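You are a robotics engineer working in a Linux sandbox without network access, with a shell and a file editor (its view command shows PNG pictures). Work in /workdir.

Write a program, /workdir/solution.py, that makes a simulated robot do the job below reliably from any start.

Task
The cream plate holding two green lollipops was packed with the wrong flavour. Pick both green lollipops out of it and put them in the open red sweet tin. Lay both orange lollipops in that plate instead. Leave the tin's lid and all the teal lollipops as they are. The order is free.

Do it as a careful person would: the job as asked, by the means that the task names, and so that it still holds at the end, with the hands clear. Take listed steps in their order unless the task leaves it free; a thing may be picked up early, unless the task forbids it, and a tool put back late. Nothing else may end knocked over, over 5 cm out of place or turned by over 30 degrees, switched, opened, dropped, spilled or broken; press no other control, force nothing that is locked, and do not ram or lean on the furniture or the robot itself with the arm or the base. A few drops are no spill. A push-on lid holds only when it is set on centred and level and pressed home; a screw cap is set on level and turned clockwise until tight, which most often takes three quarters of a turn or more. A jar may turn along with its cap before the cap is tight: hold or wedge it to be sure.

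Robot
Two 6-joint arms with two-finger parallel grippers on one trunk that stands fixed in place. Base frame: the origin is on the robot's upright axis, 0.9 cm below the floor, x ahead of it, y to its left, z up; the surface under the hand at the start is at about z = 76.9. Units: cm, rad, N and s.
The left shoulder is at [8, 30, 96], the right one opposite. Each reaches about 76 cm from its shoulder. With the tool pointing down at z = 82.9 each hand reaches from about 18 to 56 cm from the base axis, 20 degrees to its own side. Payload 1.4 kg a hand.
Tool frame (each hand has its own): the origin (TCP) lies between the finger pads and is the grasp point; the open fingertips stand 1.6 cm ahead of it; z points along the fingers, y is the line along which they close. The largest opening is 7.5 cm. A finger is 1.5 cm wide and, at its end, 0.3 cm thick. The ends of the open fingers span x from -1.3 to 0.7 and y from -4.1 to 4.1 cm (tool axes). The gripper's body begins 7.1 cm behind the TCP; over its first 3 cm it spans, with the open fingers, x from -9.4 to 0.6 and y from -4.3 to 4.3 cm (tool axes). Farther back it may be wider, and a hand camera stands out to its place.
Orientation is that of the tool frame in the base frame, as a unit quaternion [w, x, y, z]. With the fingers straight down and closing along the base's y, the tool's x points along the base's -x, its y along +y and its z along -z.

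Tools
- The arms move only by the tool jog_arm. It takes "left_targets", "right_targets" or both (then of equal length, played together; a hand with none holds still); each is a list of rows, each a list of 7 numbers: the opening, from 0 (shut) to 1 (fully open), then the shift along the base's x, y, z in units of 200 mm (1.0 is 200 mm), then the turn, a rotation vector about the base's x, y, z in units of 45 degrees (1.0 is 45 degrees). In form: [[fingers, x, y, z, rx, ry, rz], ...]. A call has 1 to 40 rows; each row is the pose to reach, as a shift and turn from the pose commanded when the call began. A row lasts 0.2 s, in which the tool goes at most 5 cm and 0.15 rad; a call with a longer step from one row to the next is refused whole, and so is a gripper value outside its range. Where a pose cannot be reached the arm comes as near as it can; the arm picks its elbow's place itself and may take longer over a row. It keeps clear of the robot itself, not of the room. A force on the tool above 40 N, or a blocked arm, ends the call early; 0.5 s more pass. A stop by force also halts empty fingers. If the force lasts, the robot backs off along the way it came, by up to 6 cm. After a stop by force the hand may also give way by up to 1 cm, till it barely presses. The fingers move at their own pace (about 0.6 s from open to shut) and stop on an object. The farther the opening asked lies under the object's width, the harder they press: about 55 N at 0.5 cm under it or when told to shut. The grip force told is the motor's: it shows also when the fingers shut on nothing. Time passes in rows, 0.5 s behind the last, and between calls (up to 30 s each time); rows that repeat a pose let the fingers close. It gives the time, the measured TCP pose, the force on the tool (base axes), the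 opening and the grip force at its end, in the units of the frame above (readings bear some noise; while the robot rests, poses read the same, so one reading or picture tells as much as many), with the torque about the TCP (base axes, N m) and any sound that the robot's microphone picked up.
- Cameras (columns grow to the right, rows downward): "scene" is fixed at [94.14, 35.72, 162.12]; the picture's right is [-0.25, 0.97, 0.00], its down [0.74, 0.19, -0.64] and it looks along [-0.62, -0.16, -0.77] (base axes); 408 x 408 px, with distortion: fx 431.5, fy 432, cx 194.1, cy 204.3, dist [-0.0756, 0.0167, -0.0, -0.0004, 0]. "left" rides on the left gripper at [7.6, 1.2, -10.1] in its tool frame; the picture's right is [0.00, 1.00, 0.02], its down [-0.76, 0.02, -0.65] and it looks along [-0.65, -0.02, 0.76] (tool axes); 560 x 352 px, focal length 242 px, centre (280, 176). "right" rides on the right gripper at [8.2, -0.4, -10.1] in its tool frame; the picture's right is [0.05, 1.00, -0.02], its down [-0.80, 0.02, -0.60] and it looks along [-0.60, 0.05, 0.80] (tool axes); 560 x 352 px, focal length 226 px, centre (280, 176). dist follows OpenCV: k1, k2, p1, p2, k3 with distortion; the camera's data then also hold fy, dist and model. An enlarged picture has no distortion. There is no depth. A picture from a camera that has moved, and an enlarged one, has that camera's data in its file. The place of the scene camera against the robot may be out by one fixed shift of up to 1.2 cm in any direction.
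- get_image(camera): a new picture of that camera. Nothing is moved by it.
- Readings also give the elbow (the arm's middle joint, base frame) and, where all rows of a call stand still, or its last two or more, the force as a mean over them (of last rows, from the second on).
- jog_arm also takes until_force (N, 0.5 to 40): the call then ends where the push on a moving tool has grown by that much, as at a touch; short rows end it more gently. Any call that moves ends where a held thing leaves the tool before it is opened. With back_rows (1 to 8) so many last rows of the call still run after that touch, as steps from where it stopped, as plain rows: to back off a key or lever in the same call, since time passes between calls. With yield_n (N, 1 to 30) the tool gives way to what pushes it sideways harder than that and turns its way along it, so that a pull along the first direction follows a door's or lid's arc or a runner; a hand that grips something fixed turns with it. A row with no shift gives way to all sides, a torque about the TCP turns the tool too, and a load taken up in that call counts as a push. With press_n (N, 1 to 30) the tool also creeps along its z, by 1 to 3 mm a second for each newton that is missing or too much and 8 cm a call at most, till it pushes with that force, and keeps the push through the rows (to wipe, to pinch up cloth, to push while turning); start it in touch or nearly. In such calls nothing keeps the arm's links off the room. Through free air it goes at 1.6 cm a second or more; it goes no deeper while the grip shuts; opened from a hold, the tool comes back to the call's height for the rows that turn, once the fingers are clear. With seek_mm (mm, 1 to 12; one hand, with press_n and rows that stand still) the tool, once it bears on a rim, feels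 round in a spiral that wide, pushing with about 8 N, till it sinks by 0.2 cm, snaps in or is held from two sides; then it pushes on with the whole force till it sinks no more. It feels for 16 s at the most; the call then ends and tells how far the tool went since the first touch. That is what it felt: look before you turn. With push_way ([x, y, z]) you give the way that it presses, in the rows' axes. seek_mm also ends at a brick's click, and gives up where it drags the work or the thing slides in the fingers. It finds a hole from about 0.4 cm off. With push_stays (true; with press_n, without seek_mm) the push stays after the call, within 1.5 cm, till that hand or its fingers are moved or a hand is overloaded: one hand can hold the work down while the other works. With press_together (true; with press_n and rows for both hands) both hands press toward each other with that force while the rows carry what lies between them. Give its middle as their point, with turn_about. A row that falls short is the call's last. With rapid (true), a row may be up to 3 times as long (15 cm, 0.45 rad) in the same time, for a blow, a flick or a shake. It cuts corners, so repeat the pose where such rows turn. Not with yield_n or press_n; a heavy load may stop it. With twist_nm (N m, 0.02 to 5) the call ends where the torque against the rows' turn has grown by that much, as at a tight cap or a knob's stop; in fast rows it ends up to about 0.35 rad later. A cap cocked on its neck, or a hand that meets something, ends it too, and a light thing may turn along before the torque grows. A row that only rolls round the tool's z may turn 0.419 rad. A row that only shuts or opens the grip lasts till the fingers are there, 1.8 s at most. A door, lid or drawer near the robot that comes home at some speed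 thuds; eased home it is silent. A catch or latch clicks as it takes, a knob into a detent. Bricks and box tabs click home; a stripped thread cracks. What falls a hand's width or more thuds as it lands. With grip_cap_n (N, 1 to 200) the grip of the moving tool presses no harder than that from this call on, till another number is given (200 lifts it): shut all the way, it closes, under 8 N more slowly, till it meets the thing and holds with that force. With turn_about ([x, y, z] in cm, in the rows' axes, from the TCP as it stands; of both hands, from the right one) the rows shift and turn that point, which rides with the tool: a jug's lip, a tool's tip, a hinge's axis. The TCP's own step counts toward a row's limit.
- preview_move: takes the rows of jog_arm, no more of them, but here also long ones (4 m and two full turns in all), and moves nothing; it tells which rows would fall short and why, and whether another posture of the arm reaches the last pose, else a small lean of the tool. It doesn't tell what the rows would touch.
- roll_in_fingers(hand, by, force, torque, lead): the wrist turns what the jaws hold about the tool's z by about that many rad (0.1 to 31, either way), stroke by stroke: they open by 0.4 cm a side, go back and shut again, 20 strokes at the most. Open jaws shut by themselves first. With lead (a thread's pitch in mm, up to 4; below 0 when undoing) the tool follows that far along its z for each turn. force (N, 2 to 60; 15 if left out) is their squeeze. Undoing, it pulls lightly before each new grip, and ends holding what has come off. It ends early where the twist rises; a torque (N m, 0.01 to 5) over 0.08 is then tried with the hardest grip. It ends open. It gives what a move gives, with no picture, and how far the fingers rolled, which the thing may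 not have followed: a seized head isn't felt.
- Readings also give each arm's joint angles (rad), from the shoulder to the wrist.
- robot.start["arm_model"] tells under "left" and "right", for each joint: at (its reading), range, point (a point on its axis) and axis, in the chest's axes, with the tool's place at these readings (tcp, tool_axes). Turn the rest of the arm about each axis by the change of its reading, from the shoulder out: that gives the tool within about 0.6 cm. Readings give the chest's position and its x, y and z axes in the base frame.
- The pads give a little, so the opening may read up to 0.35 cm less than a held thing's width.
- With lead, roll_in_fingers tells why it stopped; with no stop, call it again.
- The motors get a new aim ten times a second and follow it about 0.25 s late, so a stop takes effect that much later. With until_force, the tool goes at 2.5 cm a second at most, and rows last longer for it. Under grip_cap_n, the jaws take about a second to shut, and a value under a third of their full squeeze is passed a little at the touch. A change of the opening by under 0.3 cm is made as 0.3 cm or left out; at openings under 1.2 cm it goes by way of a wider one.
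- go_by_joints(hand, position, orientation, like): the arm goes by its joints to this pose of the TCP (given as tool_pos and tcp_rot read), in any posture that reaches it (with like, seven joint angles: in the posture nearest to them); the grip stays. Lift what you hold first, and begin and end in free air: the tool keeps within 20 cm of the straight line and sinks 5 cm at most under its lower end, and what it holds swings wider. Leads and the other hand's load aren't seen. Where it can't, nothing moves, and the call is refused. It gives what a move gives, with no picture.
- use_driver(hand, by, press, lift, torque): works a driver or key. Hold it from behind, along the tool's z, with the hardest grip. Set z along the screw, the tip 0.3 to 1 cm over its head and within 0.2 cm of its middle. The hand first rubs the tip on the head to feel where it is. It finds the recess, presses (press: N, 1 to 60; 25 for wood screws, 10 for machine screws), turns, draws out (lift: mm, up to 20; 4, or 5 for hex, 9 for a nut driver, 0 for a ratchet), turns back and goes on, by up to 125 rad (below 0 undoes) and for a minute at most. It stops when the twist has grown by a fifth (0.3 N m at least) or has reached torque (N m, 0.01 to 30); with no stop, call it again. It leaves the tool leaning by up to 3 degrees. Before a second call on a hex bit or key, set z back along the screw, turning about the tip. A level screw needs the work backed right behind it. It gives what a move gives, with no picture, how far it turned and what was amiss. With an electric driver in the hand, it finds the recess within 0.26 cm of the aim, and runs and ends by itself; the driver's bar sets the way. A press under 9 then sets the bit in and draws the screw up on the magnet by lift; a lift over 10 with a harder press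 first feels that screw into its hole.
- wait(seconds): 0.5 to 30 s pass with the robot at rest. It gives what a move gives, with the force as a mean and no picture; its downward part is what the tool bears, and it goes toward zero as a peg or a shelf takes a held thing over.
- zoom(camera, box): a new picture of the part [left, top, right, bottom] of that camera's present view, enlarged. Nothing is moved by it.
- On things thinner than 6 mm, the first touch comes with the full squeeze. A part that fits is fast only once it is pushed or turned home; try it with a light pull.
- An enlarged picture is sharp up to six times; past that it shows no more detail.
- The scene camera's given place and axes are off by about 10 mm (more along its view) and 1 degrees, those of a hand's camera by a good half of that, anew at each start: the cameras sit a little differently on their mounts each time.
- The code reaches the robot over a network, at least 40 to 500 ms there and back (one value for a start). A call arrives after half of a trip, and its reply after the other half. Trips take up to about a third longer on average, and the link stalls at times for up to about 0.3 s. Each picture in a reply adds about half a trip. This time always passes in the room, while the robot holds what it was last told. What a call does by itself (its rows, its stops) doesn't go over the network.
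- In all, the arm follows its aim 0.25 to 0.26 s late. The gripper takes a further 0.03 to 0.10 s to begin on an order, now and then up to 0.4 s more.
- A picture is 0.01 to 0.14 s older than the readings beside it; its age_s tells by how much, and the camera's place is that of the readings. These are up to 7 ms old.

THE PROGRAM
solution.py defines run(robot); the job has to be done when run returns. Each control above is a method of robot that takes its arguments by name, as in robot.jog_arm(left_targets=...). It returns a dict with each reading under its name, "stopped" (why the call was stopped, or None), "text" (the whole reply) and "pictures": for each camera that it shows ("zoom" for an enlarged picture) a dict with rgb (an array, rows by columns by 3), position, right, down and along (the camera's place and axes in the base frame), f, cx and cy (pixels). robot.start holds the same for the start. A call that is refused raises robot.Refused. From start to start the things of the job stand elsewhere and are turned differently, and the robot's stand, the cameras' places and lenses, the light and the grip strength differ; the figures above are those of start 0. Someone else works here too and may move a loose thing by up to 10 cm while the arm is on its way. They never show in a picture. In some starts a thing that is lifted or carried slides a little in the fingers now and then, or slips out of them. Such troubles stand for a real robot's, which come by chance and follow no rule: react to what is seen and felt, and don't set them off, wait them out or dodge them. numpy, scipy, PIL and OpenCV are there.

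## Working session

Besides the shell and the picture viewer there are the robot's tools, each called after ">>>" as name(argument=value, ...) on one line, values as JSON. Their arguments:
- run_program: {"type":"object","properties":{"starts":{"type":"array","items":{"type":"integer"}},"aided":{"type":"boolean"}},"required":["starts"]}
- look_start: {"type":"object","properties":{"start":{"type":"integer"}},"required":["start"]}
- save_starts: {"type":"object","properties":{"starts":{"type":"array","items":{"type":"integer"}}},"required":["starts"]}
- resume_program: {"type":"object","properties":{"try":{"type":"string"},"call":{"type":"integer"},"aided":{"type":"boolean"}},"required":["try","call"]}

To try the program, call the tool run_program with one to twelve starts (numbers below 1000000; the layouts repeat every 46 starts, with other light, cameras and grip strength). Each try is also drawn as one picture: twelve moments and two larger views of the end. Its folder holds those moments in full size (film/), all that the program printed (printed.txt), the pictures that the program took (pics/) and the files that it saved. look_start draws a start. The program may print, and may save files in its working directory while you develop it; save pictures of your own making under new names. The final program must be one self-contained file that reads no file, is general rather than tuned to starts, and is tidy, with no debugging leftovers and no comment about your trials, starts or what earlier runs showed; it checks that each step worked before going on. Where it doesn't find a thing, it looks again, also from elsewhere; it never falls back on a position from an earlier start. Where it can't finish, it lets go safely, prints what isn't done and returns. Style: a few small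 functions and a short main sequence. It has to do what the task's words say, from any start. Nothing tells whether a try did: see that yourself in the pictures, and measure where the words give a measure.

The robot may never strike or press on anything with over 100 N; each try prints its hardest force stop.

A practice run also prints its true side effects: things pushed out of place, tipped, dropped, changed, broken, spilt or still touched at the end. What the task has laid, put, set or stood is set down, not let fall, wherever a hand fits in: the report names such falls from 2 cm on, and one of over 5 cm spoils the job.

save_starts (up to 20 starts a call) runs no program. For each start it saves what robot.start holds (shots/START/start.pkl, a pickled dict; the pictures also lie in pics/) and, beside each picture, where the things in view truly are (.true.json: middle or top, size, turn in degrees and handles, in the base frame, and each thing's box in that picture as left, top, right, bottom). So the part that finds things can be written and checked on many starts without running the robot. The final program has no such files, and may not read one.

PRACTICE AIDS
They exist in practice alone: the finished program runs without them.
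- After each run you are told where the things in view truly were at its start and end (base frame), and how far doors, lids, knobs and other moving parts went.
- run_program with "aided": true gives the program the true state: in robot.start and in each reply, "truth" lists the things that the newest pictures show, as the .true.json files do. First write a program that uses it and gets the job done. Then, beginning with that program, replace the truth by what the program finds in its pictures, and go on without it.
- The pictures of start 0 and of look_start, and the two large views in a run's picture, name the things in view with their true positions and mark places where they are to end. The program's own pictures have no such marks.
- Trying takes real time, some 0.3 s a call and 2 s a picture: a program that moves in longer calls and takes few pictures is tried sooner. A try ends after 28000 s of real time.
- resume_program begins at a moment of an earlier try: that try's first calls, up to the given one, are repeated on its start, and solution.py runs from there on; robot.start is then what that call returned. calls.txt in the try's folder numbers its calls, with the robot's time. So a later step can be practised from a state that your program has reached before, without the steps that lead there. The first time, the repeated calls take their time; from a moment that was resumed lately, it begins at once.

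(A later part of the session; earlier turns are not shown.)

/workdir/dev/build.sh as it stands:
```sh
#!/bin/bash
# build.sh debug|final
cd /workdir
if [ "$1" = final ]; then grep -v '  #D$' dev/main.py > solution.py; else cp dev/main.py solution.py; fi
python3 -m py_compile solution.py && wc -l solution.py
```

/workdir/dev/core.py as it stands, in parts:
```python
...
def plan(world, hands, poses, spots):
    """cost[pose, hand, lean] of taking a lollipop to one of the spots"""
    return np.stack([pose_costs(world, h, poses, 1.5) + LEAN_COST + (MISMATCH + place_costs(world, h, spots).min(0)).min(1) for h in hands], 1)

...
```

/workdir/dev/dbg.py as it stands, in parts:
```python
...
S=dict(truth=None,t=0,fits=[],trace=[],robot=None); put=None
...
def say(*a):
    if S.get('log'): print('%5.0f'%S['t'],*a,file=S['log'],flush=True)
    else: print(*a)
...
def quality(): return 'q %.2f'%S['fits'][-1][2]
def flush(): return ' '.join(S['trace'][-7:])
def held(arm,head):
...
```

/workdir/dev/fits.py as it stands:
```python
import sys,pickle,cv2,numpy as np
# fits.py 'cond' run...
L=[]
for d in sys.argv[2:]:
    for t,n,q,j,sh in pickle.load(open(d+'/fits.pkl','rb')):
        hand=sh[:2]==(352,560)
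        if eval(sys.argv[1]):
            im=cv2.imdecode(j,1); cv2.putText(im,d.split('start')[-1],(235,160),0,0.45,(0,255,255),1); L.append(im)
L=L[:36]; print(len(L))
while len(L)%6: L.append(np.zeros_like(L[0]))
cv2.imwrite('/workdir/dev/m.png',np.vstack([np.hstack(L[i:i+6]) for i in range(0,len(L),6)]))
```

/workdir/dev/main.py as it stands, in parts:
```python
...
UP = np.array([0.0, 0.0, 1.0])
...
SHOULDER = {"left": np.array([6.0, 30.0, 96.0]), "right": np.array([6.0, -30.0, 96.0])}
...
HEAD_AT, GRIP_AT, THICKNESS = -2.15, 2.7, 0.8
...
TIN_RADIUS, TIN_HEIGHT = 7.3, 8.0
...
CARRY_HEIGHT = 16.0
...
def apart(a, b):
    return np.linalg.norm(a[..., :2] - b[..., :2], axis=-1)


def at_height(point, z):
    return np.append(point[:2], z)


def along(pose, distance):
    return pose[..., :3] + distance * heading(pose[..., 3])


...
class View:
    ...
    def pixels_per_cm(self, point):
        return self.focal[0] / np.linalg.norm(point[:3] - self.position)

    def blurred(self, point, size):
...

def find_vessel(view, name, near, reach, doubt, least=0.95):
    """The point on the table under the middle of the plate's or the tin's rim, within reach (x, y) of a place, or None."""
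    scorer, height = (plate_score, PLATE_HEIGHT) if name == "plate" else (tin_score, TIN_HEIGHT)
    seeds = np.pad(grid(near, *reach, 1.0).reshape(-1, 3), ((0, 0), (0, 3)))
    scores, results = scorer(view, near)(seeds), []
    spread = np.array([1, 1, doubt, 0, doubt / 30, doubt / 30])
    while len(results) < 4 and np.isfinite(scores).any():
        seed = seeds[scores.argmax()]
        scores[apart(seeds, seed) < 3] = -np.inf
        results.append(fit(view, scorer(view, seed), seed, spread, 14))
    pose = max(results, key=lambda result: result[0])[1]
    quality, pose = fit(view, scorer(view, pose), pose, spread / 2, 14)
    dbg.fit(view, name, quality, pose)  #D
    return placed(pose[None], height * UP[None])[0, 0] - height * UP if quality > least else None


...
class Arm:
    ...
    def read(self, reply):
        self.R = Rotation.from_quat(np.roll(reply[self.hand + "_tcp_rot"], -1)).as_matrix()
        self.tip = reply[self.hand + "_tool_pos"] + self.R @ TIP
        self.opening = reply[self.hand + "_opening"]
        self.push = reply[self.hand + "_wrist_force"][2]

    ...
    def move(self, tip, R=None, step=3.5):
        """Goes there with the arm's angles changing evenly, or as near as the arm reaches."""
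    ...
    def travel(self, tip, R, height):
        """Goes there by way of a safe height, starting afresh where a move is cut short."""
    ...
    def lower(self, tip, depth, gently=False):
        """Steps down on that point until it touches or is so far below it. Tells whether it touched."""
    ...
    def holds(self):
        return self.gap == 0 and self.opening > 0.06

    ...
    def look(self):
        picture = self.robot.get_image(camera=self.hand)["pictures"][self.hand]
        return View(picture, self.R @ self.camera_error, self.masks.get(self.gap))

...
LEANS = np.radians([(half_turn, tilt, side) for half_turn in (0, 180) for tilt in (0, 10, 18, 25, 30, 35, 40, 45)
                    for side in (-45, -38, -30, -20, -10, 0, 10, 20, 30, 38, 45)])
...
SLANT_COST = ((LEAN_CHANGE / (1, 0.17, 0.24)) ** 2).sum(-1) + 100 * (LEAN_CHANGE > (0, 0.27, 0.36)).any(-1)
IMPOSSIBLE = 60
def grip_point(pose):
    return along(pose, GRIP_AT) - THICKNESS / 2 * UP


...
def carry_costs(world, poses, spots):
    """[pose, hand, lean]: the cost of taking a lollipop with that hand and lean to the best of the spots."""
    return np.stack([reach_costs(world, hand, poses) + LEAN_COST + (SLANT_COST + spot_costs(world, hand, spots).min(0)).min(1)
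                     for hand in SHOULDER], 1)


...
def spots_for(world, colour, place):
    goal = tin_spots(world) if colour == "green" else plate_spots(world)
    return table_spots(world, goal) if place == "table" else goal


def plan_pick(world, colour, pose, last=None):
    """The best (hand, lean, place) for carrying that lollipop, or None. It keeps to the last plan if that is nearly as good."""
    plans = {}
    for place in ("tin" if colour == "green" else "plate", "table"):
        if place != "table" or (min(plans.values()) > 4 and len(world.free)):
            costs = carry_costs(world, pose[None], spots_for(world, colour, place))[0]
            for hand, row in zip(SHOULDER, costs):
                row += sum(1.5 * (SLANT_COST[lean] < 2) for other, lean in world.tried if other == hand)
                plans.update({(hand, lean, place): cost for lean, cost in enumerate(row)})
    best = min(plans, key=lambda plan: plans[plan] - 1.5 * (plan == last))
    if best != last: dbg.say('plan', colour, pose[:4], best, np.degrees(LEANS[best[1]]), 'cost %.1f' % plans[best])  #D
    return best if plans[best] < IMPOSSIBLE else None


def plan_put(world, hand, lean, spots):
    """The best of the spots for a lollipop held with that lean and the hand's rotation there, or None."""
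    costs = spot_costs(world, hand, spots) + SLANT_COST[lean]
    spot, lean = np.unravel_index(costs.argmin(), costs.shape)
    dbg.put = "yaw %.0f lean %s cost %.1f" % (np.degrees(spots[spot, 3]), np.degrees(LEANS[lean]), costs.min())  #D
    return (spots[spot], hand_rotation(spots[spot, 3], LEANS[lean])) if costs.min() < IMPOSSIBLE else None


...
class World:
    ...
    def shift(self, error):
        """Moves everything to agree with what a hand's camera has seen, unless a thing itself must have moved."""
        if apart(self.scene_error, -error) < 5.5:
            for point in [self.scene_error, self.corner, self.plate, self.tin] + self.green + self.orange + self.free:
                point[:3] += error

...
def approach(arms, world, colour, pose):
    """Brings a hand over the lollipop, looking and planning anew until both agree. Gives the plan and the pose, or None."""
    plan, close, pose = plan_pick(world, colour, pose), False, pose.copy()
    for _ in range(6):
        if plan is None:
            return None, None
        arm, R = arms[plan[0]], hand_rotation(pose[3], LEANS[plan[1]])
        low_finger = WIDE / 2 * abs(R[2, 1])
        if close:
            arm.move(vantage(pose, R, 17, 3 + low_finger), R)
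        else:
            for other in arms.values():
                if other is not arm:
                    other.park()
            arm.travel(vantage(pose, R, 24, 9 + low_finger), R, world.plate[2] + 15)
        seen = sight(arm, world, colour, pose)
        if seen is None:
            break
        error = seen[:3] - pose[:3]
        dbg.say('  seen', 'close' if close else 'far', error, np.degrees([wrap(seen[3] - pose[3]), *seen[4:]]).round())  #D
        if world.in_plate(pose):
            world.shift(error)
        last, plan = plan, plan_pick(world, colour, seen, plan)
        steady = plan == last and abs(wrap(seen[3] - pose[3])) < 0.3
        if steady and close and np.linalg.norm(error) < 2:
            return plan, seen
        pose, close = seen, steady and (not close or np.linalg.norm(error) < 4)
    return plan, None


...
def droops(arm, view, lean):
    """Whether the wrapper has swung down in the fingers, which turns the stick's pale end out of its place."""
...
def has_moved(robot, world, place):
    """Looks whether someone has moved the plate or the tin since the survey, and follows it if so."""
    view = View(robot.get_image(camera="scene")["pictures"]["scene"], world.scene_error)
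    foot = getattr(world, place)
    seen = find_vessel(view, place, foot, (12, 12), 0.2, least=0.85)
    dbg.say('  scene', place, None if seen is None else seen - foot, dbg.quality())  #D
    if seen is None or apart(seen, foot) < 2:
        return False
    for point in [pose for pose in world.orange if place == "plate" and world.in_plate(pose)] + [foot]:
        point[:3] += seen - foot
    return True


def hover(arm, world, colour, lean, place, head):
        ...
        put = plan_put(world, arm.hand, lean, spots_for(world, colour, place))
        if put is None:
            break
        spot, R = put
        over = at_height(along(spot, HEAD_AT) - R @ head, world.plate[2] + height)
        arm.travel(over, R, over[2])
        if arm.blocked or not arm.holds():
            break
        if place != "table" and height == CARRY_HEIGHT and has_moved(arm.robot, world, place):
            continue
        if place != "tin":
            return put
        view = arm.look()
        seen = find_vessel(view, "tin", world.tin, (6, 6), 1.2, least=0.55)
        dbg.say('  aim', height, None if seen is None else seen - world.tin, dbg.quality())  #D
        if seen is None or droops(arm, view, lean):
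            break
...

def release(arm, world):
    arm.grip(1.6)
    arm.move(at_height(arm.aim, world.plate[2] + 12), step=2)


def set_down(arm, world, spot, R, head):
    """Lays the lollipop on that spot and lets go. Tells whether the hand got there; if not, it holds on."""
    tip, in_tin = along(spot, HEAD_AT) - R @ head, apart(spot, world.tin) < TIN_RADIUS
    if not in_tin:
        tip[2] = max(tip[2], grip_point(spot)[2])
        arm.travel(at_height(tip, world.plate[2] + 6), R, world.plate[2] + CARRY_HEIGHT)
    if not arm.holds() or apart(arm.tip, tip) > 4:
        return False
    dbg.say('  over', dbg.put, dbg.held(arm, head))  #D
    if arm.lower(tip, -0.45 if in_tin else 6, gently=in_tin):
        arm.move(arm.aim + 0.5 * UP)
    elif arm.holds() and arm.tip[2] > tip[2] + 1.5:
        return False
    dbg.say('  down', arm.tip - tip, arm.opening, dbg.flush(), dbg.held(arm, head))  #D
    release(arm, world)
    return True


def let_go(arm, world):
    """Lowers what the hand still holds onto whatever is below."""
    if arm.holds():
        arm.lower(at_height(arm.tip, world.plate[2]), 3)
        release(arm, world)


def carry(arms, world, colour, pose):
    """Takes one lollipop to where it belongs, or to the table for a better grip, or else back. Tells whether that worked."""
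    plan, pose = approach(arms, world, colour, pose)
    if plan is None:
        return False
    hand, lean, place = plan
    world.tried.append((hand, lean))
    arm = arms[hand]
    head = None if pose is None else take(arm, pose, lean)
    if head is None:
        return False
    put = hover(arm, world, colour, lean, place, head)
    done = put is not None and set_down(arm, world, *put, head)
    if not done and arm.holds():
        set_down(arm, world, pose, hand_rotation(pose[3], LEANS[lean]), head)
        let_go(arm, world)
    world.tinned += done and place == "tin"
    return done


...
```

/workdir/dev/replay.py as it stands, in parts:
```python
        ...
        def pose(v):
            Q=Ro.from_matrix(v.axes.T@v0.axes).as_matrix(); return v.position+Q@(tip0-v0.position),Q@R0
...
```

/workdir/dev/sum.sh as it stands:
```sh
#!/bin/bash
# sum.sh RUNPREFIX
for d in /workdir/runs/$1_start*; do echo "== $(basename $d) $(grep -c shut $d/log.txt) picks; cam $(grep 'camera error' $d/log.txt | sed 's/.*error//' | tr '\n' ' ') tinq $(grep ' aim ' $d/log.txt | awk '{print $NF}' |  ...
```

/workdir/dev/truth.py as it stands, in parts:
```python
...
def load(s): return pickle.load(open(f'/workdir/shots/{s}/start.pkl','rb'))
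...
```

>>> run_program(starts=[70,73,74,75,77,78,79,81], aided=true)

```text
start 70: the program ran to its end; ended at 289 s after 249 calls; force stops 0; side effects: none; picture: runs/016_start70/film.png
truly, at the start (base frame, cm): lollipop middle [44.5, 12.1, 77.7], turned 106.0 degrees; tin top [49.1, 36.2, 77.1], turned -83.0 degrees; lollipop middle [49.2, 14.2, 77.8], turned 115.0 degrees; lollipop middle [42.6, -10.9, 77.1], turned -140.0 degrees; plate middle [47.5, 11.8, 78.4], turned 25.0 degrees; lollipop middle [57.4, -14.5, 77.1], turned -73.0 degrees; sweet tin middle [49.1, 36.2, 80.7], turned -83.0 degrees; lollipop middle [49.1, 37.6, 80.7], turned 147.0 degrees; lollipop middle [49.6, 34.8, 79.9], turned -128.0 degrees; lollipop middle [48.8, 36.9, 79.1], turned 167.0 degrees; lollipop middle [49.1, 35.3, 78.3], turned -148.0 degrees; lollipop gift pack middle [45.8, -56.4, 82.7], turned -2.0 degrees; lollipop gift pack middle [45.9, -57.1, 90.7], turned 3.0 degrees; lollipop gift pack middle [45.9, -56.8, 86.7], turned -172.0 degrees; lollipop gift pack middle [45.8, -56.3, 78.7], turned -172.0 degrees; lid middle [65.7, 45.4, 78.9], turned -83.0 degrees
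truly, at the end (base frame, cm): lollipop middle [48.6, 36.2, 82.3], turned -179.0 degrees; lollipop middle [48.6, 36.4, 81.5], turned -179.0 degrees; lollipop middle [50.9, 11.0, 77.8], turned 64.0 degrees; plate middle [47.2, 12.0, 78.4], turned 6.0 degrees; lollipop middle [46.3, 8.5, 78.1], turned -69.0 degrees; lollipop gift pack middle [45.9, -57.1, 90.7], turned 3.0 degrees; lollipop gift pack middle [45.9, -56.8, 86.7], turned -172.0 degrees; lollipop gift pack middle [45.8, -56.4, 82.7], turned -2.0 degrees; sweet tin middle [49.1, 36.2, 80.7], turned -83.0 degrees; lollipop middle [49.1, 37.5, 80.7], turned 147.0 degrees; lollipop middle [49.6, 34.8, 79.9], turned -128.0 degrees; lollipop gift pack middle [45.8, -56.3, 78.7], turned -172.0 degrees; lollipop middle [49.1, 35.3, 78.3], turned -148.0 degrees
Done.
t 287.7

start 73: the program ran to its end; ended at 523 s after 362 calls; force stops 0; side effects: none; picture: runs/016_start73/film.png
truly, at the start (base frame, cm): lollipop middle [51.3, 24.1, 76.6], turned -166.0 degrees; tin top [39.9, 47.5, 75.9], turned -85.0 degrees; lollipop middle [50.1, 29.1, 76.5], turned -165.0 degrees; lollipop middle [38.2, 2.1, 75.9], turned -82.0 degrees; plate middle [52.2, 27.0, 77.2], turned 104.0 degrees; lollipop middle [56.4, -2.0, 75.9], turned -28.0 degrees; lollipop gift pack middle [44.9, -60.2, 81.5], turned -5.0 degrees; lollipop gift pack middle [45.0, -60.9, 89.5], turned 0.0 degrees; lollipop gift pack middle [45.0, -60.6, 85.5], turned -175.0 degrees; lollipop gift pack middle [44.9, -60.2, 77.5], turned -175.0 degrees; lollipop middle [40.0, 48.8, 79.5], turned 145.0 degrees; sweet tin middle [39.9, 47.5, 79.5], turned -85.0 degrees; lollipop middle [40.3, 46.0, 78.7], turned -130.0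 degrees; lollipop middle [39.7, 48.1, 77.9], turned 165.0 degrees; lollipop middle [39.9, 46.6, 77.1], turned -150.0 degrees; lollipop middle [39.6, 47.4, 76.3], turned -175.0 degrees
truly, at the end (base frame, cm): lollipop middle [39.5, 48.1, 80.3], turned 170.0 degrees; tin top [39.9, 47.5, 75.9], turned -85.0 degrees; lollipop middle [39.5, 48.1, 81.1], turned 170.0 degrees; lollipop middle [53.0, 24.1, 76.4], turned 0.0 degrees; plate middle [52.2, 26.5, 77.2], turned 105.0 degrees; lollipop middle [51.8, 30.0, 76.7], turned 165.0 degrees; lollipop middle [40.0, 48.8, 79.5], turned 145.0 degrees; sweet tin middle [39.9, 47.5, 79.5], turned -85.0 degrees; lollipop middle [40.3, 46.0, 78.7], turned -130.0 degrees; lollipop gift pack middle [45.0, -60.9, 89.5], turned 0.0 degrees; lollipop gift pack middle [45.0, -60.6, 85.5], turned -175.0 degrees; lollipop gift pack middle [44.9, -60.2, 81.5], turned -5.0 degrees; lollipop gift pack middle [44.9, -60.2, 77.5], turned -175.0 degrees
Done.
t 521.2

start 74: the program ran to its end; ended at 223 s after 204 calls; force stops 0; side effects: none; picture: runs/016_start74/film.png
truly, at the start (base frame, cm): lollipop middle [56.2, 6.9, 77.1], turned 86.0 degrees; tin top [49.3, 24.6, 76.4], turned -84.0 degrees; lollipop middle [62.0, 7.1, 77.1], turned 97.0 degrees; lollipop middle [47.5, -19.1, 76.4], turned -100.0 degrees; plate middle [59.1, 5.7, 77.7], turned 5.0 degrees; lollipop middle [59.8, -20.7, 76.4], turned -91.0 degrees; lollipop middle [49.3, 25.9, 80.0], turned 146.0 degrees; sweet tin middle [49.3, 24.6, 80.0], turned -84.0 degrees; lollipop middle [49.7, 23.2, 79.2], turned -129.0 degrees; lollipop middle [49.0, 25.3, 78.4], turned 166.0 degrees; lollipop middle [49.2, 23.7, 77.6],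 turned -149.0 degrees; lollipop middle [49.0, 24.6, 76.8], turned -174.0 degrees
truly, at the end (base frame, cm): lollipop middle [49.2, 24.6, 80.8], turned -179.0 degrees; tin top [49.3, 24.6, 76.4], turned -84.0 degrees; lollipop middle [48.8, 24.7, 81.6], turned 180.0 degrees; lollipop middle [58.4, 8.2, 77.1], turned 152.0 degrees; plate middle [57.6, 5.1, 77.7], turned 8.0 degrees; lollipop middle [56.8, 2.5, 76.9], turned -38.0 degrees; sweet tin middle [49.3, 24.6, 80.0], turned -84.0 degrees; lollipop middle [49.6, 26.0, 80.0], turned 146.0 degrees; lollipop middle [49.9, 23.2, 79.2], turned -130.0 degrees; lollipop middle [49.2, 25.3, 78.4], turned 165.0 degrees; lollipop middle [49.3, 23.7, 77.6], turned -150.0 degrees; lollipop middle [49.0, 24.6, 76.8], turned -175.0 degrees
Done.
t 222.3

start 75: the program ran to its end; ended at 200 s after 192 calls; force stops 0; side effects: none; picture: runs/016_start75/film.png
truly, at the start (base frame, cm): lollipop middle [42.3, 14.3, 77.3], turned 71.0 degrees; tin top [45.3, 39.3, 76.7], turned -93.0 degrees; lollipop middle [46.7, 11.8, 77.2], turned 70.0 degrees; lollipop middle [37.5, -10.8, 76.7], turned 16.0 degrees; plate middle [44.6, 12.4, 78.0], turned -20.0 degrees; lollipop middle [50.8, -9.5, 76.7], turned -23.0 degrees; sweet tin middle [45.3, 39.3, 80.3], turned -93.0 degrees; lollipop middle [45.5, 40.6, 80.3], turned 137.0 degrees; lollipop middle [45.5, 37.8, 79.5], turned -138.0 degrees; lollipop middle [45.1, 40.0, 78.7], turned 157.0 degrees; lollipop middle [45.1, 38.4, 77.9], turned -158.0 degrees; lollipop middle [45.0, 39.3, 77.1], turned 177.0 degrees; lollipop gift pack middle [35.2, -67.6, 82.3], turned -13.0 degrees; lollipop gift pack middle [35.2, -68.4, 90.3], turned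 -8.0 degrees; lollipop gift pack middle [35.2, -68.1, 86.3], turned 177.0 degrees; lollipop gift pack middle [35.2, -67.6, 78.3], turned 177.0 degrees
truly, at the end (base frame, cm): lollipop middle [44.5, 39.1, 81.8], turned 178.0 degrees; lollipop middle [44.9, 39.3, 81.0], turned -177.0 degrees; lollipop middle [46.0, 11.1, 77.1], turned 41.0 degrees; plate middle [44.2, 12.4, 78.0], turned -19.0 degrees; lollipop middle [47.2, 12.5, 77.7], turned -53.0 degrees; sweet tin middle [45.3, 39.3, 80.3], turned -93.0 degrees; lollipop middle [45.5, 40.6, 80.3], turned 137.0 degrees; lollipop middle [45.5, 37.8, 79.5], turned -138.0 degrees; lollipop middle [45.1, 40.0, 78.7], turned 157.0 degrees; lollipop middle [45.1, 38.4, 77.9], turned -158.0 degrees; lollipop middle [45.0, 39.3, 77.1], turned 177.0 degrees; lollipop gift pack middle [35.2, -68.4, 90.3], turned -8.0 degrees; lollipop gift pack middle [35.2, -68.1, 86.3], turned 177.0 degrees; lollipop gift pack middle [35.2, -67.6, 82.3], turned -13.0 degrees; lollipop gift pack middle [35.2, -67.6, 78.3], turned 177.0 degrees
Done.
t 199.3

start 77: the program ran to its end; ended at 365 s after 312 calls; force stops 0; side effects: none; picture: runs/016_start77/film.png
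truly, at the start (base frame, cm): lollipop middle [48.6, 1.4, 76.6], turned -12.0 degrees; tin top [43.4, 20.5, 76.0], turned -91.0 degrees; lollipop middle [47.6, -3.8, 76.6], turned -11.0 degrees; lollipop middle [37.9, -23.2, 76.0], turned 97.0 degrees; plate middle [46.6, -0.9, 77.3], turned -101.0 degrees; lollipop middle [51.0, -22.4, 76.0], turned -113.0 degrees; lollipop middle [43.6, 21.9, 79.6], turned 139.0 degrees; sweet tin middle [43.4, 20.5, 79.6], turned -91.0 degrees; lollipop middle [43.7, 19.1, 78.8], turned -136.0 degrees; lollipop middle [43.2, 21.2, 78.0], turned 159.0 degrees; lollipop middle [43.3, 19.7, 77.2], turned -156.0 degrees; lollipop middle [43.1, 20.5, 76.4], turned 179.0 degrees; lid middle [66.9, 34.3, 77.7], turned -43.0 degrees
truly, at the end (base frame, cm): lollipop middle [43.4, 21.5, 81.1], turned 172.0 degrees; lollipop middle [43.3, 20.9, 80.3], turned -166.0 degrees; lollipop middle [43.9, -0.1, 76.6], turned 98.0 degrees; plate middle [47.0, -1.1, 77.3], turned -103.0 degrees; lollipop middle [49.2, -2.7, 76.5], turned -99.0 degrees; lollipop gift pack middle [35.8, -59.2, 89.6], turned 1.0 degrees; lollipop gift pack middle [35.8, -58.9, 85.6], turned -174.0 degrees; lollipop gift pack middle [35.7, -58.5, 81.6], turned -4.0 degrees; sweet tin middle [43.4, 20.5, 79.6], turned -91.0 degrees; lollipop middle [43.7, 22.0, 79.5], turned 139.0 degrees; lollipop gift pack middle [35.7, -58.4, 77.6], turned -174.0 degrees; lollipop middle [43.8, 19.2, 78.7], turned -136.0 degrees; lollipop middle [43.3, 21.3, 77.9], turned 159.0 degrees; lollipop middle [43.3, 19.7, 77.1], turned -156.0 degrees; lollipop middle [43.1, 20.5, 76.3], turned 179.0 degrees
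Done.
t 364.1

start 78: the program ran to its end; ended at 347 s after 303 calls; force stops 0; side effects: none; picture: runs/016_start78/film.png
truly, at the start (base frame, cm): lollipop middle [55.9, -2.7, 77.5], turned 98.0 degrees; tin top [50.1, 17.6, 76.8], turned -86.0 degrees; lollipop middle [61.2, -2.9, 77.3], turned 94.0 degrees; lollipop middle [52.5, -32.3, 76.8], turned 23.0 degrees; plate middle [58.7, -3.7, 78.1], turned 9.0 degrees; lollipop middle [64.9, -27.4, 76.8], turned -105.0 degrees; lollipop middle [50.2, 18.9, 80.4], turned 144.0 degrees; sweet tin middle [50.1, 17.6, 80.4], turned -86.0 degrees; lollipop middle [50.5, 16.1, 79.6], turned -131.0 degrees; lollipop middle [49.8, 18.3, 78.8], turned 164.0 degrees; lollipop middle [50.0, 16.7, 78.0], turned -151.0 degrees
truly, at the end (base frame, cm): lollipop middle [49.8, 17.7, 82.0], turned -178.0 degrees; lollipop middle [50.2, 17.4, 81.2], turned -168.0 degrees; lollipop middle [55.6, -6.0, 77.5], turned 133.0 degrees; plate middle [58.8, -3.9, 78.1], turned 11.0 degrees; lollipop middle [61.5, -5.6, 77.5], turned -91.0 degrees; lollipop gift pack middle [45.8, -63.1, 90.4], turned 8.0 degrees; lollipop gift pack middle [45.7, -62.8, 86.4], turned -167.0 degrees; sweet tin middle [50.1, 17.6, 80.4], turned -86.0 degrees; lollipop gift pack middle [45.6, -62.4, 82.4], turned 3.0 degrees; lollipop middle [50.2, 18.9, 80.4], turned 144.0 degrees; lollipop middle [50.5, 16.2, 79.6], turned -131.0 degrees; lollipop middle [49.9, 18.3, 78.8], turned 164.0 degrees; lollipop middle [50.0, 16.7, 78.0], turned -151.0 degrees; lollipop gift pack middle [45.6, -62.3, 78.4], turned -167.0 degrees
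Done.
t 345.4

start 79: the program ran to its end; ended at 239 s after 227 calls; force stops 0; side effects: none; picture: runs/016_start79/film.png
truly, at the start (base frame, cm): lollipop middle [58.8, -15.6, 76.7], turned 86.0 degrees; tin top [49.4, 7.0, 76.1], turned -94.0 degrees; lollipop middle [64.0, -15.9, 76.7], turned 87.0 degrees; lollipop middle [43.7, -41.7, 76.1], turned -176.0 degrees; plate middle [61.3, -17.3, 77.4], turned -3.0 degrees; lollipop middle [56.2, -41.1, 76.1], turned -105.0 degrees; sweet tin middle [49.4, 7.0, 79.7], turned -94.0 degrees; lollipop middle [49.6, 8.3, 79.7], turned 136.0 degrees; lollipop middle [49.5, 5.5, 78.9], turned -139.0 degrees; lollipop middle [49.2, 7.7, 78.1], turned 156.0 degrees; lollipop middle [49.2, 6.1, 77.3], turned -159.0 degrees
truly, at the end (base frame, cm): lollipop middle [49.6, 8.3, 80.5], turned 144.0 degrees; lollipop middle [48.8, 7.5, 81.2], turned 161.0 degrees; lollipop middle [65.6, -18.8, 76.9], turned -119.0 degrees; plate middle [62.6, -16.9, 77.4], turned -7.0 degrees; lollipop middle [59.9, -18.1, 76.6], turned -83.0 degrees; lollipop gift pack middle [34.5, -76.6, 89.7], turned 4.0 degrees; sweet tin middle [49.4, 7.0, 79.7], turned -94.0 degrees; lollipop middle [49.7, 8.4, 79.7], turned 136.0 degrees
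Done.
t 238.4

start 81: the program ran to its end; ended at 451 s after 358 calls; force stops 0; side effects: none; picture: runs/016_start81/film.png
truly, at the start (base frame, cm): lollipop middle [48.4, -16.4, 77.3], turned 179.0 degrees; tin top [52.6, 10.1, 76.7], turned -96.0 degrees; lollipop middle [47.8, -11.3, 77.3], turned -174.0 degrees; lollipop middle [38.2, -38.4, 76.7], turned -95.0 degrees; plate middle [49.6, -13.6, 78.0], turned 96.0 degrees; lollipop middle [60.8, -36.2, 76.7], turned 60.0 degrees; sweet tin middle [52.6, 10.1, 80.3], turned -96.0 degrees; lollipop middle [52.9, 11.4, 80.3], turned 134.0 degrees; lollipop middle [52.7, 8.6, 79.5], turned -141.0 degrees; lollipop middle [52.5, 10.8, 78.7], turned 154.0 degrees; lollipop middle [52.3, 10.1, 77.1], turned 174.0 degrees
truly, at the end (base frame, cm): lollipop middle [52.2, 10.0, 81.8], turned 169.0 degrees; lollipop middle [52.4, 10.1, 81.0], turned 180.0 degrees; lollipop middle [49.8, -11.1, 77.2], turned 15.0 degrees; plate middle [49.6, -13.6, 78.0], turned 94.0 degrees; lollipop middle [52.5, -15.2, 77.4], turned 57.0 degrees; lollipop gift pack middle [37.6, -73.6, 90.3], turned 2.0 degrees; lollipop gift pack middle [37.6, -73.3, 86.3], turned -173.0 degrees; lollipop gift pack middle [37.5, -72.9, 82.3], turned -3.0 degrees; sweet tin middle [52.6, 10.1, 80.3], turned -96.0 degrees
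Done.
t 449.9
```

```bash
cd /workdir && dev/sum.sh 016 | sed 's/the commanded pose.*//; s/STOPPED ..stopped in//'; echo; grep -E "WORLD|shut|down|plan " runs/016_start70/log.txt | cut -c1-215; echo;  grep -E "WORLD|down|plate" runs/016_start75/log.txt | tail -9 | cut -c1-215
```

```text
== 016_start70 6 picks; cam  [ 0.92 -0.01 -0.48]  [0.09 0.49 0.35]  tinq 1.11 pale 0.86  [1.55 0.34 5.1 ]  [1.65 0.24 5.9 ] 
  138   lifted 0.0 | true-head [-0.54 -1.28 -3.42] yaw -71.0 tilt 0
  138 MISS 1
  232   lifted 0.0 | true-head [-0.61 -1.23 -3.85] yaw -71.0 tilt 0
  232 MISS 1
  276 STOPPED ["right hand out of reach, approached as far as the arm can: row 1 (row 1: the arm can't take that pose from this posture; short by 0.0 cm and 0.105 rad)"]
== 016_start73 6 picks; cam  [-0.06  0.1   0.57]  [-0.34 -0.52 -0.27]  tinq 0.99 pale 0.94  [1.72 0.06 5.3 ]  [1.72 0.16 6.2 ] 
   36 WORLD left plate [54.51 22.42 75.72] tin [41.8  47.35 74.85] 175 g [(52.9, 22.8, 77.0, 193)] o [(38.3, 1.2, 77.7, 278)] free 64
   47 WORLD right plate [54.51 22.42 75.72] tin [41.8  47.35 74.85] 175 g [(52.9, 22.8, 77.0, 193), (52.0, 28.9, 77.1, 190)] o [(38.3, 1.2, 77.7, 278), (56.7, -2.6, 75.6,
  181  row 5 (left hand): the held thing left the tool; 
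  184 MISS 1
  263 MISS 2
  401 MISS 1
== 016_start74 4 picks; cam  [ 0.06 -0.43 -0.42]  [0.15 0.21 1.06]  tinq 1.03 pale 0.95  [1.85 0.06 4.8 ]  [1.55 0.16 5.4 ] 
== 016_start75 4 picks; cam  [-1.11 -0.23  1.17]  [0.6  0.14 0.03]  tinq 1.04 pale 0.86  [ 1.35 -0.08  5.4 ]  [ 1.35 -0.14  6.2 ] 
== 016_start77 6 picks; cam  [-0.12  0.67  0.57]  [-0.92 -0.23  0.18]  tinq 1.09 pale 0.91  [1.61 0.51 5.1 ]  [2.01 0.49 5.4 ] 
  122 MISS 1
== 016_start78 6 picks; cam  [0.03 0.24 0.37]  [ 0.28 -0.2   0.36]  tinq 0.99 pale 0.96  [2.2  0.25 5.2 ]  [1.95 0.08 5.9 ] 
  100 STOPPED ["right hand out of reach, approached as far as the arm can: row 1 (row 1: the arm can't take that pose from this posture; short by 0.0 cm and 0.07 rad)"]
== 016_start79 5 picks; cam  [-0.09 -0.88  0.5 ]  [-1.85  0.34  0.07]  tinq 1.16 pale 0.90  [ 1.97 -0.25  4.9 ]  [ 1.64 -0.16  6.  ] 
   97   lifted 0.0 | true-head [-1.88 -0.74 -3.37] yaw 114.0 tilt 0
   97 MISS 1
== 016_start81 6 picks; cam  [ 0.66  0.02 -0.73]  [ 0.31  0.04 -0.43]  tinq 1.04 pale 0.96  [ 1.85 -0.2   5.  ]  [ 1.71 -0.51  5.7 ] 
  102 MISS 1
  182 MISS 2
  352   lifted 0.0 | true-head [ 2.82  4.87 -1.81] yaw 61.0 tilt 0
  352 MISS 1

   30 WORLD scene plate [48.16 12.65 76.1 ] tin [49.36 37.08 76.15] 180 g [(49.5, 15.2, 76.9, 117), (44.9, 13.0, 76.9, 106)] o [(58.6, -13.5, 76.9, 288), (43.6, -10.1, 76.9, 220)] free 43
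   30 plan green [49.54 15.2  76.94  2.04] ('left', 93, 'tin') [180.   0.   0.] cost 0.0
   50   shut [0.06 0.12 0.09] F 5.8 2.0/0.2/1.0 1.5/0.1/0.2 1.2/0.1/3.4 0.6/0.0/1.4 0.2/0.1/1.5 0.1/0.1/3.6 0.1/0.1/5.2
   65   down [0.08 0.03 0.5 ] 0.19 5.4/0.1/1.9 4.5/0.0/1.0 3.5/0.0/1.4 2.4/0.1/2.0 1.5/0.0/2.6 0.9/0.1/1.4 0.5/0.1/2.5 | true-head [0.06 0.13 0.1 ] yaw -179.0 tilt 7 in tin [1.55 0.34 5.1 ]
   72 WORLD scene plate [48.31 12.41 76.26] tin [49.09 36.39 76.36] 180 g [(45.1, 12.7, 77.1, 105)] o [(58.3, -14.2, 77.0, 288), (43.3, -10.8, 77.1, 220)] free 54
   72 plan green [45.13 12.66 77.08  1.83] ('left', 93, 'tin') [180.   0.   0.] cost 0.0
   90   shut [0.07 0.34 0.14] F 7.2 2.8/0.3/2.2 2.1/0.2/2.3 1.0/0.1/1.5 0.6/0.0/1.5 0.2/0.0/1.8 0.2/0.0/4.7 0.2/0.0/6.7
  105   down [-0.    0.    0.37] 0.19 4.6/0.0/2.3 3.6/0.1/0.8 2.7/0.1/1.5 1.6/0.0/2.9 1.1/0.1/1.9 0.6/0.1/1.0 0.4/0.0/1.8 | true-head [0.2  0.18 0.29] yaw -179.0 tilt 14 in tin [1.65 0.24 5.9 ]
  113 WORLD scene plate [48.82 12.44 76.17] tin [48.97 36.27 76.17] 180 g [] o [(58.3, -14.3, 77.0, 288), (43.3, -10.9, 77.0, 220)] free 54
  113 plan orange [ 58.3  -14.35  76.95   5.03] ('right', 114, 'plate') [180.  18. -10.] cost 0.8
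  121 plan orange [ 61.26 -13.38  78.19   5.06] ('right', 91, 'plate') [180.   0. -20.] cost 0.9
  137   shut [0.06 0.14 1.06] F 6.1 4.1/0.1/0.8 3.5/0.3/1.3 2.4/0.0/1.1 1.4/0.1/1.8 1.0/0.0/1.9 1.0/0.0/3.1 0.9/0.1/6.7
  146 WORLD scene plate [48.82 12.45 76.17] tin [48.95 36.27 76.15] 180 g [] o [(59.3, -14.0, 77.0, 290), (43.3, -10.9, 77.0, 220)] free 54
  146 plan orange [ 43.33 -10.92  76.98   3.84] ('left', 92, 'plate') [180.   0. -10.] cost 0.4
  161 plan orange [47.11 -1.89 76.55  3.77] ('left', 5, 'plate') [0. 0. 0.] cost 0.1
  183   shut [-0.09 -0.32  0.32] F 6.0 3.1/0.1/1.7 2.4/0.2/1.1 1.3/0.1/0.2 0.8/0.0/1.5 0.4/0.0/3.2 0.4/0.0/3.4 0.4/0.0/5.6
  203   down [ 0.06 -0.    0.67] 0.19 5.0/0.1/0.9 4.1/0.1/1.2 3.0/0.1/1.2 2.1/0.1/0.9 1.2/0.0/1.8 0.8/0.1/2.3 0.6/0.1/4.3 | true-head [ 0.03 -0.45  0.46] yaw 76.0 tilt 13
  213 WORLD scene plate [47.61 13.3  76.2 ] tin [48.95 36.28 76.15] 180 g [] o [(51.2, 12.7, 77.0, 70), (59.3, -14.0, 77.0, 290)] free 54
  213 plan orange [ 59.34 -14.    76.99   5.07] ('right', 91, 'plate') [180.   0. -20.] cost 1.0
  231   shut [0.12 0.28 0.96] F 5.8 4.1/0.2/-0.5 3.4/0.2/1.7 2.4/0.1/2.3 1.4/0.0/1.5 0.9/0.0/2.5 0.8/0.0/4.1 0.7/0.1/6.1
  240 WORLD scene plate [47.61 13.3  76.2 ] tin [48.95 36.28 76.15] 180 g [] o [(51.2, 12.7, 77.0, 70), (60.4, -13.6, 77.0, 290)] free 54
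  240 plan orange [ 60.41 -13.65  76.99   5.07] ('right', 29, 'plate') [ 0. 18. 20.] cost 1.8
  260   shut [0.11 0.24 0.59] F 3.6 4.1/0.2/0.2 3.3/0.1/1.8 2.5/0.1/1.7 1.3/0.0/1.5 0.9/0.0/1.3 0.5/0.0/2.1 0.4/0.1/5.0
  274   down [0.46 0.71 3.08] 0.15 5.6/0.3/0.2 4.9/0.1/1.7 4.1/0.1/1.2 3.7/0.4/2.9 3.2/0.7/5.1 3.1/0.9/4.9 3.0/0.9/7.3 | true-head [ 0.91 -2.02 -2.26] yaw -64.0 tilt 7
  288 WORLD scene plate [47.59 12.03 76.25] tin [48.95 36.27 76.16] 180 g [] o [(51.0, 11.1, 77.1, 65), (46.3, 8.5, 77.0, 289)] free 54

  109 WORLD scene plate [44.1  12.55 76.13] tin [45.55 39.45 76.18] 185 g [] o [(37.3, -10.4, 77.0, 15), (50.6, -9.4, 76.9, 336)] free 56
  109 plan orange [ 37.32 -10.37  77.     0.26] ('left', 93, 'plate') [180.   0.   0.] cost 0.0
  135   scene plate [0.02 0.13 0.15] q 1.52
  146   down [-0.04  0.03  0.23] 0.2 2.0/0.0/1.9 1.5/0.1/1.6 1.0/0.1/0.9 0.5/0.1/1.0 0.3/0.1/3.0 0.3/0.0/4.5 0.2/0.1/6.5 | true-head [ 0.09  0.46 -0.07] yaw 44.0 tilt 2
  156 WORLD scene plate [44.1  12.56 76.12] tin [45.54 39.44 76.18] 185 g [] o [(50.6, -9.4, 76.9, 336), (46.8, 11.7, 76.9, 45)] free 56
  156 plan orange [50.6  -9.42 76.92  5.87] ('right', 17, 'plate') [ 0. 10. 10.] cost 2.0
  180   scene plate [0.02 0.14 0.13] q 1.52
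  187   down [0.21 0.32 2.01] 0.16 6.2/0.1/-1.2 5.4/0.2/0.5 3.9/0.0/0.5 3.3/0.1/1.6 2.4/0.1/2.1 2.0/0.4/4.0 2.0/0.4/6.2 | true-head [ 0.6  -1.16 -1.4 ] yaw -49.0 tilt 1
  199 WORLD scene plate [44.08 12.41 76.12] tin [45.55 39.44 76.15] 185 g [] o [(45.8, 11.0, 76.9, 41), (47.1, 12.0, 77.0, 307)] free 56
```

```bash
cd /workdir && grep -vE "camera|pale|over|shut|down|lifted" runs/016_start73/log.txt | cut -c1-200 | sed 's/ free.*//' | head -48; echo ==81; grep -B6 MISS runs/016_start81/log.txt | cut -c1-170 | head -16; echo ==77; grep -B6 MISS runs/016_start77/log.txt | cut -c1-170
```

```text
   36 WORLD left plate [54.51 22.42 75.72] tin [41.8  47.35 74.85] 175 g [(52.9, 22.8, 77.0, 193)] o [(38.3, 1.2, 77.7, 278)]
   47 WORLD right plate [54.51 22.42 75.72] tin [41.8  47.35 74.85] 175 g [(52.9, 22.8, 77.0, 193), (52.0, 28.9, 77.1, 190)] o [(38.3, 1.2, 77.7, 278), (56.7, -2.6, 75.6, 328)]
   54 plan green [52.87 22.83 77.    3.36] ('left', 93, 'tin') [180.   0.   0.] cost 0.0
   57   seen far [-0.97  1.06 -0.6 ] [ 0. -0. -2.]
   60   seen close [-0.34  0.21  0.04] [ 0. -1. -2.]
   82   scene tin [ 0.82 -4.47 -0.04] q 0.96
   83   scene tin [-0.56  0.44 -0.05] q 0.97
   83   aim 16.0 [-1.04  3.68  1.42] q 0.99
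   87   scene tin [-0.01  0.05 -0.07] q 1.00
   87   aim 16.0 [-0.2   0.26 -0.19] q 1.05
   90   aim 11.5 [-0.03  0.12  0.  ] q 1.14
  108 WORLD scene plate [52.18 27.02 76.55] tin [40.05 48.21 75.48] 175 g [(50.4, 29.4, 77.2, 195)] o [(38.4, 3.2, 77.3, 278), (56.1, -0.7, 77.3, 331)]
  108 plan green [50.36 29.37 77.22  3.41] ('left', 93, 'tin') [180.   0.   0.] cost 0.0
  116   seen far [ 0.72 -0.4  -1.22] [-1.  3. -4.]
  118   seen close [-0.43  0.14  0.08] [-0.  2. -3.]
  136   scene tin [ 0.15 -0.16 -0.09] q 0.96
  136   aim 16.0 [-0.19  0.24  1.13] q 1.07
  138   aim 11.5 [-0.13  0.09 -0.11] q 1.15
  156 WORLD scene plate [52.29 26.82 76.55] tin [40.02 48.29 75.35] 175 g [] o [(38.5, 3.2, 77.3, 278), (56.2, -0.7, 77.3, 331)]
  156 plan orange [38.49  3.21 77.35  4.84] ('left', 5, 'plate') [0. 0. 0.] cost 0.1
  164   seen far [ 0.09 -2.14 -1.23] [-1. -1. -0.]
  166   seen close [-0.42 -0.11 -0.24] [-1. -2. -0.]
  181 STOPPED ['stopped in row 5 (left hand): the held thing left the tool; the commanded pose is now the measured one']
  184 MISS 1
  190 WORLD scene plate [52.29 26.82 76.54] tin [40.02 48.29 75.35] 175 g [] o [(36.8, 4.8, 77.3, 281), (56.2, -0.7, 77.3, 331)]
  190 plan orange [56.21 -0.7  77.31 -0.51] ('left', 60, 'plate') [ 0. 35.  0.] cost 2.8
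  198   seen far [ 1.37 -2.75 -0.98] [-0. -5. -0.]
  198 plan orange [57.58 -3.45 76.32 -0.51] ('right', 29, 'table') [ 0. 18. 20.] cost 4.3
  211   seen far [-0.8   2.05 -0.4 ] [-3. -0.  0.]
  211 plan orange [56.78 -1.4  75.93  5.72] ('left', 60, 'plate') [ 0. 35.  0.] cost 3.3
  224   seen far [ 0.77 -2.11  0.41] [ 3. -5.  0.]
  224 plan orange [57.55 -3.51 76.34 -0.51] ('right', 29, 'table') [ 0. 18. 20.] cost 4.3
  237   seen far [-0.58  2.2  -0.65] [-3. -1.  1.]
  237 plan orange [56.97 -1.32 75.68  5.72] ('left', 60, 'plate') [ 0. 35.  0.] cost 3.7
  250   seen far [ 0.5  -2.25  0.61] [ 3. -4. -0.]
  250 plan orange [57.47 -3.57 76.29  5.77] ('right', 29, 'table') [ 0. 18. 20.] cost 4.3
  263   seen far [-0.81  2.2  -0.3 ] [-2.  0. -0.]
  263 plan orange [56.67 -1.36 76.   -0.55] ('left', 60, 'plate') [ 0. 35.  0.] cost 3.2
  263 MISS 2
  271 WORLD scene plate [52.29 26.81 76.55] tin [40.02 48.29 75.35] 175 g [] o [(36.8, 4.8, 77.3, 281), (56.2, -0.7, 77.3, 331)]
  271 plan orange [36.85  4.78 77.33  4.9 ] ('left', 27, 'plate') [ 0. 18.  0.] cost 0.5
  278   seen far [-0.02 -2.19 -1.16] [-1. -3. -0.]
  281   seen close [-0.23 -0.02 -0.08] [-0. -2. -2.]
  298   scene plate [-0.01  0.17 -0.22] q 1.75
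  322 WORLD scene plate [52.3  26.87 76.55] tin [40.02 48.29 75.35] 175 g [] o [(53.2, 24.6, 77.3, 358), (56.2, -0.7, 77.3, 331)]
  322 plan orange [56.21 -0.7  77.32 -0.51] ('left', 60, 'plate') [ 0. 35.  0.] cost 3.0
  329   seen far [ 1.39 -2.87 -1.07] [-0. -4.  0.]
  329 plan orange [57.6  -3.57 76.25 -0.51] ('right', 39, 'table') [ 0. 25. 10.] cost 4.4
==81
   77   seen far [-0.46  1.24 -2.28] [-2. -4.  4.]
   77 plan green [ 47.99 -16.91  75.91   3.11] ('left', 113, 'tin') [180.  18. -20.] cost 3.3
   89   seen far [ 0.51 -1.24  2.34] [2. 0. 5.]
   89 plan green [ 48.5  -18.15  78.26   3.14] ('right', 115, 'table') [180.  18.   0.] cost 3.5
  102   seen far [-0.18  0.93 -2.65] [ 2. -4.  2.]
  102 plan green [ 48.32 -17.21  75.61   3.18] ('left', 113, 'tin') [180.  18. -20.] cost 3.5
  102 MISS 1
--
  157   seen far [-1.1   1.04 -1.12] [-1. -3.  2.]
  157 plan green [ 47.28 -11.71  76.52   3.26] ('left', 114, 'tin') [180.  18. -10.] cost 3.8
  169   seen far [ 0.84 -1.14  1.32] [ 0. -2.  4.]
  169 plan green [ 48.13 -12.85  77.85   3.27] ('right', 93, 'table') [180.   0.   0.] cost 2.7
  182   seen far [-0.83  1.07 -1.48] [-1. -4.  1.]
  182 plan green [ 47.3  -11.78  76.37   3.25] ('left', 114, 'tin') [180.  18. -10.] cost 3.8
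  182 MISS 2
--
==77
   99 plan green [48.24 -0.53 75.9  -0.55] ('right', 27, 'table') [ 0. 18.  0.] cost 12.5
  109   seen far [ 0.36 -0.11  0.29] [-1.  0. -1.]
  109 plan green [48.59 -0.63 76.2   5.72] ('right', 93, 'table') [180.   0.   0.] cost 9.0
  120   seen far [-0.35 -0.05 -0.39] [0. 2. 1.]
  122   seen close [0.05 0.15 0.22] [0. 2. 1.]
  122 plan green [48.29 -0.54 76.03  5.73] ('right', 27, 'table') [ 0. 18.  0.] cost 12.5
  122 MISS 1
```

```bash
cd /workdir && cp dev/main.py dev/main_v3.py && python3 - <<'E'
p='/workdir/dev/main.py'; s=open(p).read()
def rep(a,b):
    global s
    assert s.count(a)==1,(s.count(a),a); s=s.replace(a,b)
i=s.index("def plan_pick("); j=s.index("def plan_put(")
s=s[:i]+'''def plan_pick(world, colour, pose, last=(None, None, None), loyalty=0.0):
    """The best (hand, lean, place) for carrying that lollipop, or None. The last plan and its hand each count for so much less."""
    plans = {}
    for place in ("tin" if colour == "green" else "plate", "table"):
        if place != "table" or (world.free and (min(plans.values()) > 4 or last[2] == "table")):
            costs = carry_costs(world, pose[None], spots_for(world, colour, place))[0]
            for hand, row in zip(SHOULDER, costs):
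                row += sum(1.5 * (SLANT_COST[lean] < 2) for other, lean in world.tried if other == hand)
                plans.update({(hand, lean, place): cost for lean, cost in enumerate(row)})
    best = min(plans, key=lambda plan: plans[plan] - loyalty * (plan == last) - loyalty * (plan[0] == last[0]))
    if best != last: dbg.say('plan', colour, pose[:4], best, np.degrees(LEANS[best[1]]), 'cost %.1f' % plans[best])  #D
    return best if plans[best] < IMPOSSIBLE else None


'''+s[j:]
rep("""    for _ in range(6):
        if plan is None:""","""    for looks in range(1, 8):
        if plan is None:""")
rep("plan_pick(world, colour, seen, plan)","plan_pick(world, colour, seen, plan, loyalty=1.2 * looks)")
rep("-error) < 5.5","-error) < 7.5")
rep("doubt, least=0.95):","doubt, least=0.85):")
rep("(12, 12), 0.2, least=0.85)","(12, 12), 0.2)")
i=s.index("""        if place != "table" and height == CARRY_HEIGHT"""); j=s.index("def release(")
s=s[:i]+'''        if place == "table":
            return put
        if height == CARRY_HEIGHT and has_moved(arm.robot, world, place):
            continue
        view, foot = arm.look(), getattr(world, place)
        seen = find_vessel(view, place, foot, (6, 6), 1.2, least=0.55)
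        dbg.say('  aim', place, height, None if seen is None else seen - foot, dbg.quality())  #D
        if seen is None or (place == "tin" and droops(arm, view, lean)):
            break
        error = seen - foot
        world.shift(error)
        foot[:], spot[:3] = seen, spot[:3] + error
        if np.linalg.norm(error) < 1.5:
            if height < CARRY_HEIGHT:
                return put
            height = TIN_HEIGHT + 3.5
    return None


'''+s[j:]
i=s.index("def set_down("); j=s.index("def let_go(")
s=s[:i]+'''def set_down(arm, world, place, spot, R, head):
    """Lays the lollipop on that spot and lets go. Tells whether the hand got there; if not, it holds on."""
    tip = along(spot, HEAD_AT) - R @ head
    if place != "tin":
        tip[2] = max(tip[2], grip_point(spot)[2])
        arm.travel(at_height(tip, world.plate[2] + 6), R, world.plate[2] + (CARRY_HEIGHT if place == "table" else 6))
    if not arm.holds() or apart(arm.tip, tip) > 4:
        return False
    dbg.say('  over', dbg.put, dbg.held(arm, head))  #D
    if arm.lower(tip, {"tin": -0.45, "plate": 0.1, "table": 6}[place], gently=place != "table"):
        arm.move(arm.aim + 0.5 * UP)
    elif arm.holds() and arm.tip[2] > tip[2] + 1.5:
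        return False
    dbg.say('  down', place, arm.tip - tip, arm.opening, dbg.flush(), dbg.held(arm, head), 'meant', along(spot, HEAD_AT) - world.plate if place == 'plate' else '')  #D
    release(arm, world)
    return True


'''+s[j:]
rep("set_down(arm, world, *put, head)","set_down(arm, world, place, *put, head)")
rep("set_down(arm, world, pose, hand_rotation",'set_down(arm, world, "table", pose, hand_rotation')
rep("""    for _ in range(6):
        put = plan_put""","""    for _ in range(8):
        put = plan_put""")
open(p,'w').write(s)
p='/workdir/dev/dbg.py'; s=open(p).read()
rep("""    return s
def world""","""    P=[x for x in S['truth'] if x['name']=='plate']
    if P and np.hypot(*(hd(t)-P[0]['centre'])[:2])<12: s+=f" on plate {hd(t)-P[0]['centre']+[0,0,1.7]}"
    return s
def world""")
open(p,'w').write(s)
E
dev/build.sh debug; python3 dev/fits.py "n=='tin' and not hand and q<1.1" runs/016_start73 runs/016_start7[0-9] runs/015_start* runs/014_start*; python3 - <<'E'
import pickle,glob
for d in sorted(glob.glob('/workdir/runs/01[456]_start*')):
    F=pickle.load(open(d+'/fits.pkl','rb'))
    print(d.split('start')[1],*['%s %.2f'%(n[0],min([q for t,m,q,j,sh in F if m==n and sh[:2]==(408,408)] or [9])) for n in('tin','plate')],end=' | ')
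E
```

```text
853 solution.py
36
1 t 1.13 p 1.68 | 15 t 1.18 p 1.56 | 17 t 1.37 p 1.58 | 2 t 1.39 p 1.50 | 20 t 1.35 p 1.61 | 25 t 1.33 p 1.72 | 30 t 1.29 p 1.73 | 9 t 1.26 p 1.61 | 51 t 1.15 p 1.50 | 56 t 1.09 p 1.34 | 57 t 1.27 p 1.65 | 58 t 0.81 p 1.12 | 62 t 1.37 p 1.61 | 64 t 1.22 p 1.22 | 67 t 0.99 p 1.62 | 69 t 1.33 p 1.50 | 70 t 1.33 p 1.47 | 73 t 0.91 p 1.75 | 74 t 1.33 p 1.65 | 75 t 1.26 p 1.52 | 77 t 1.28 p 1.61 | 78 t 1.34 p 1.63 | 79 t 1.21 p 1.50 | 81 t 1.35 p 1.33 | 
```

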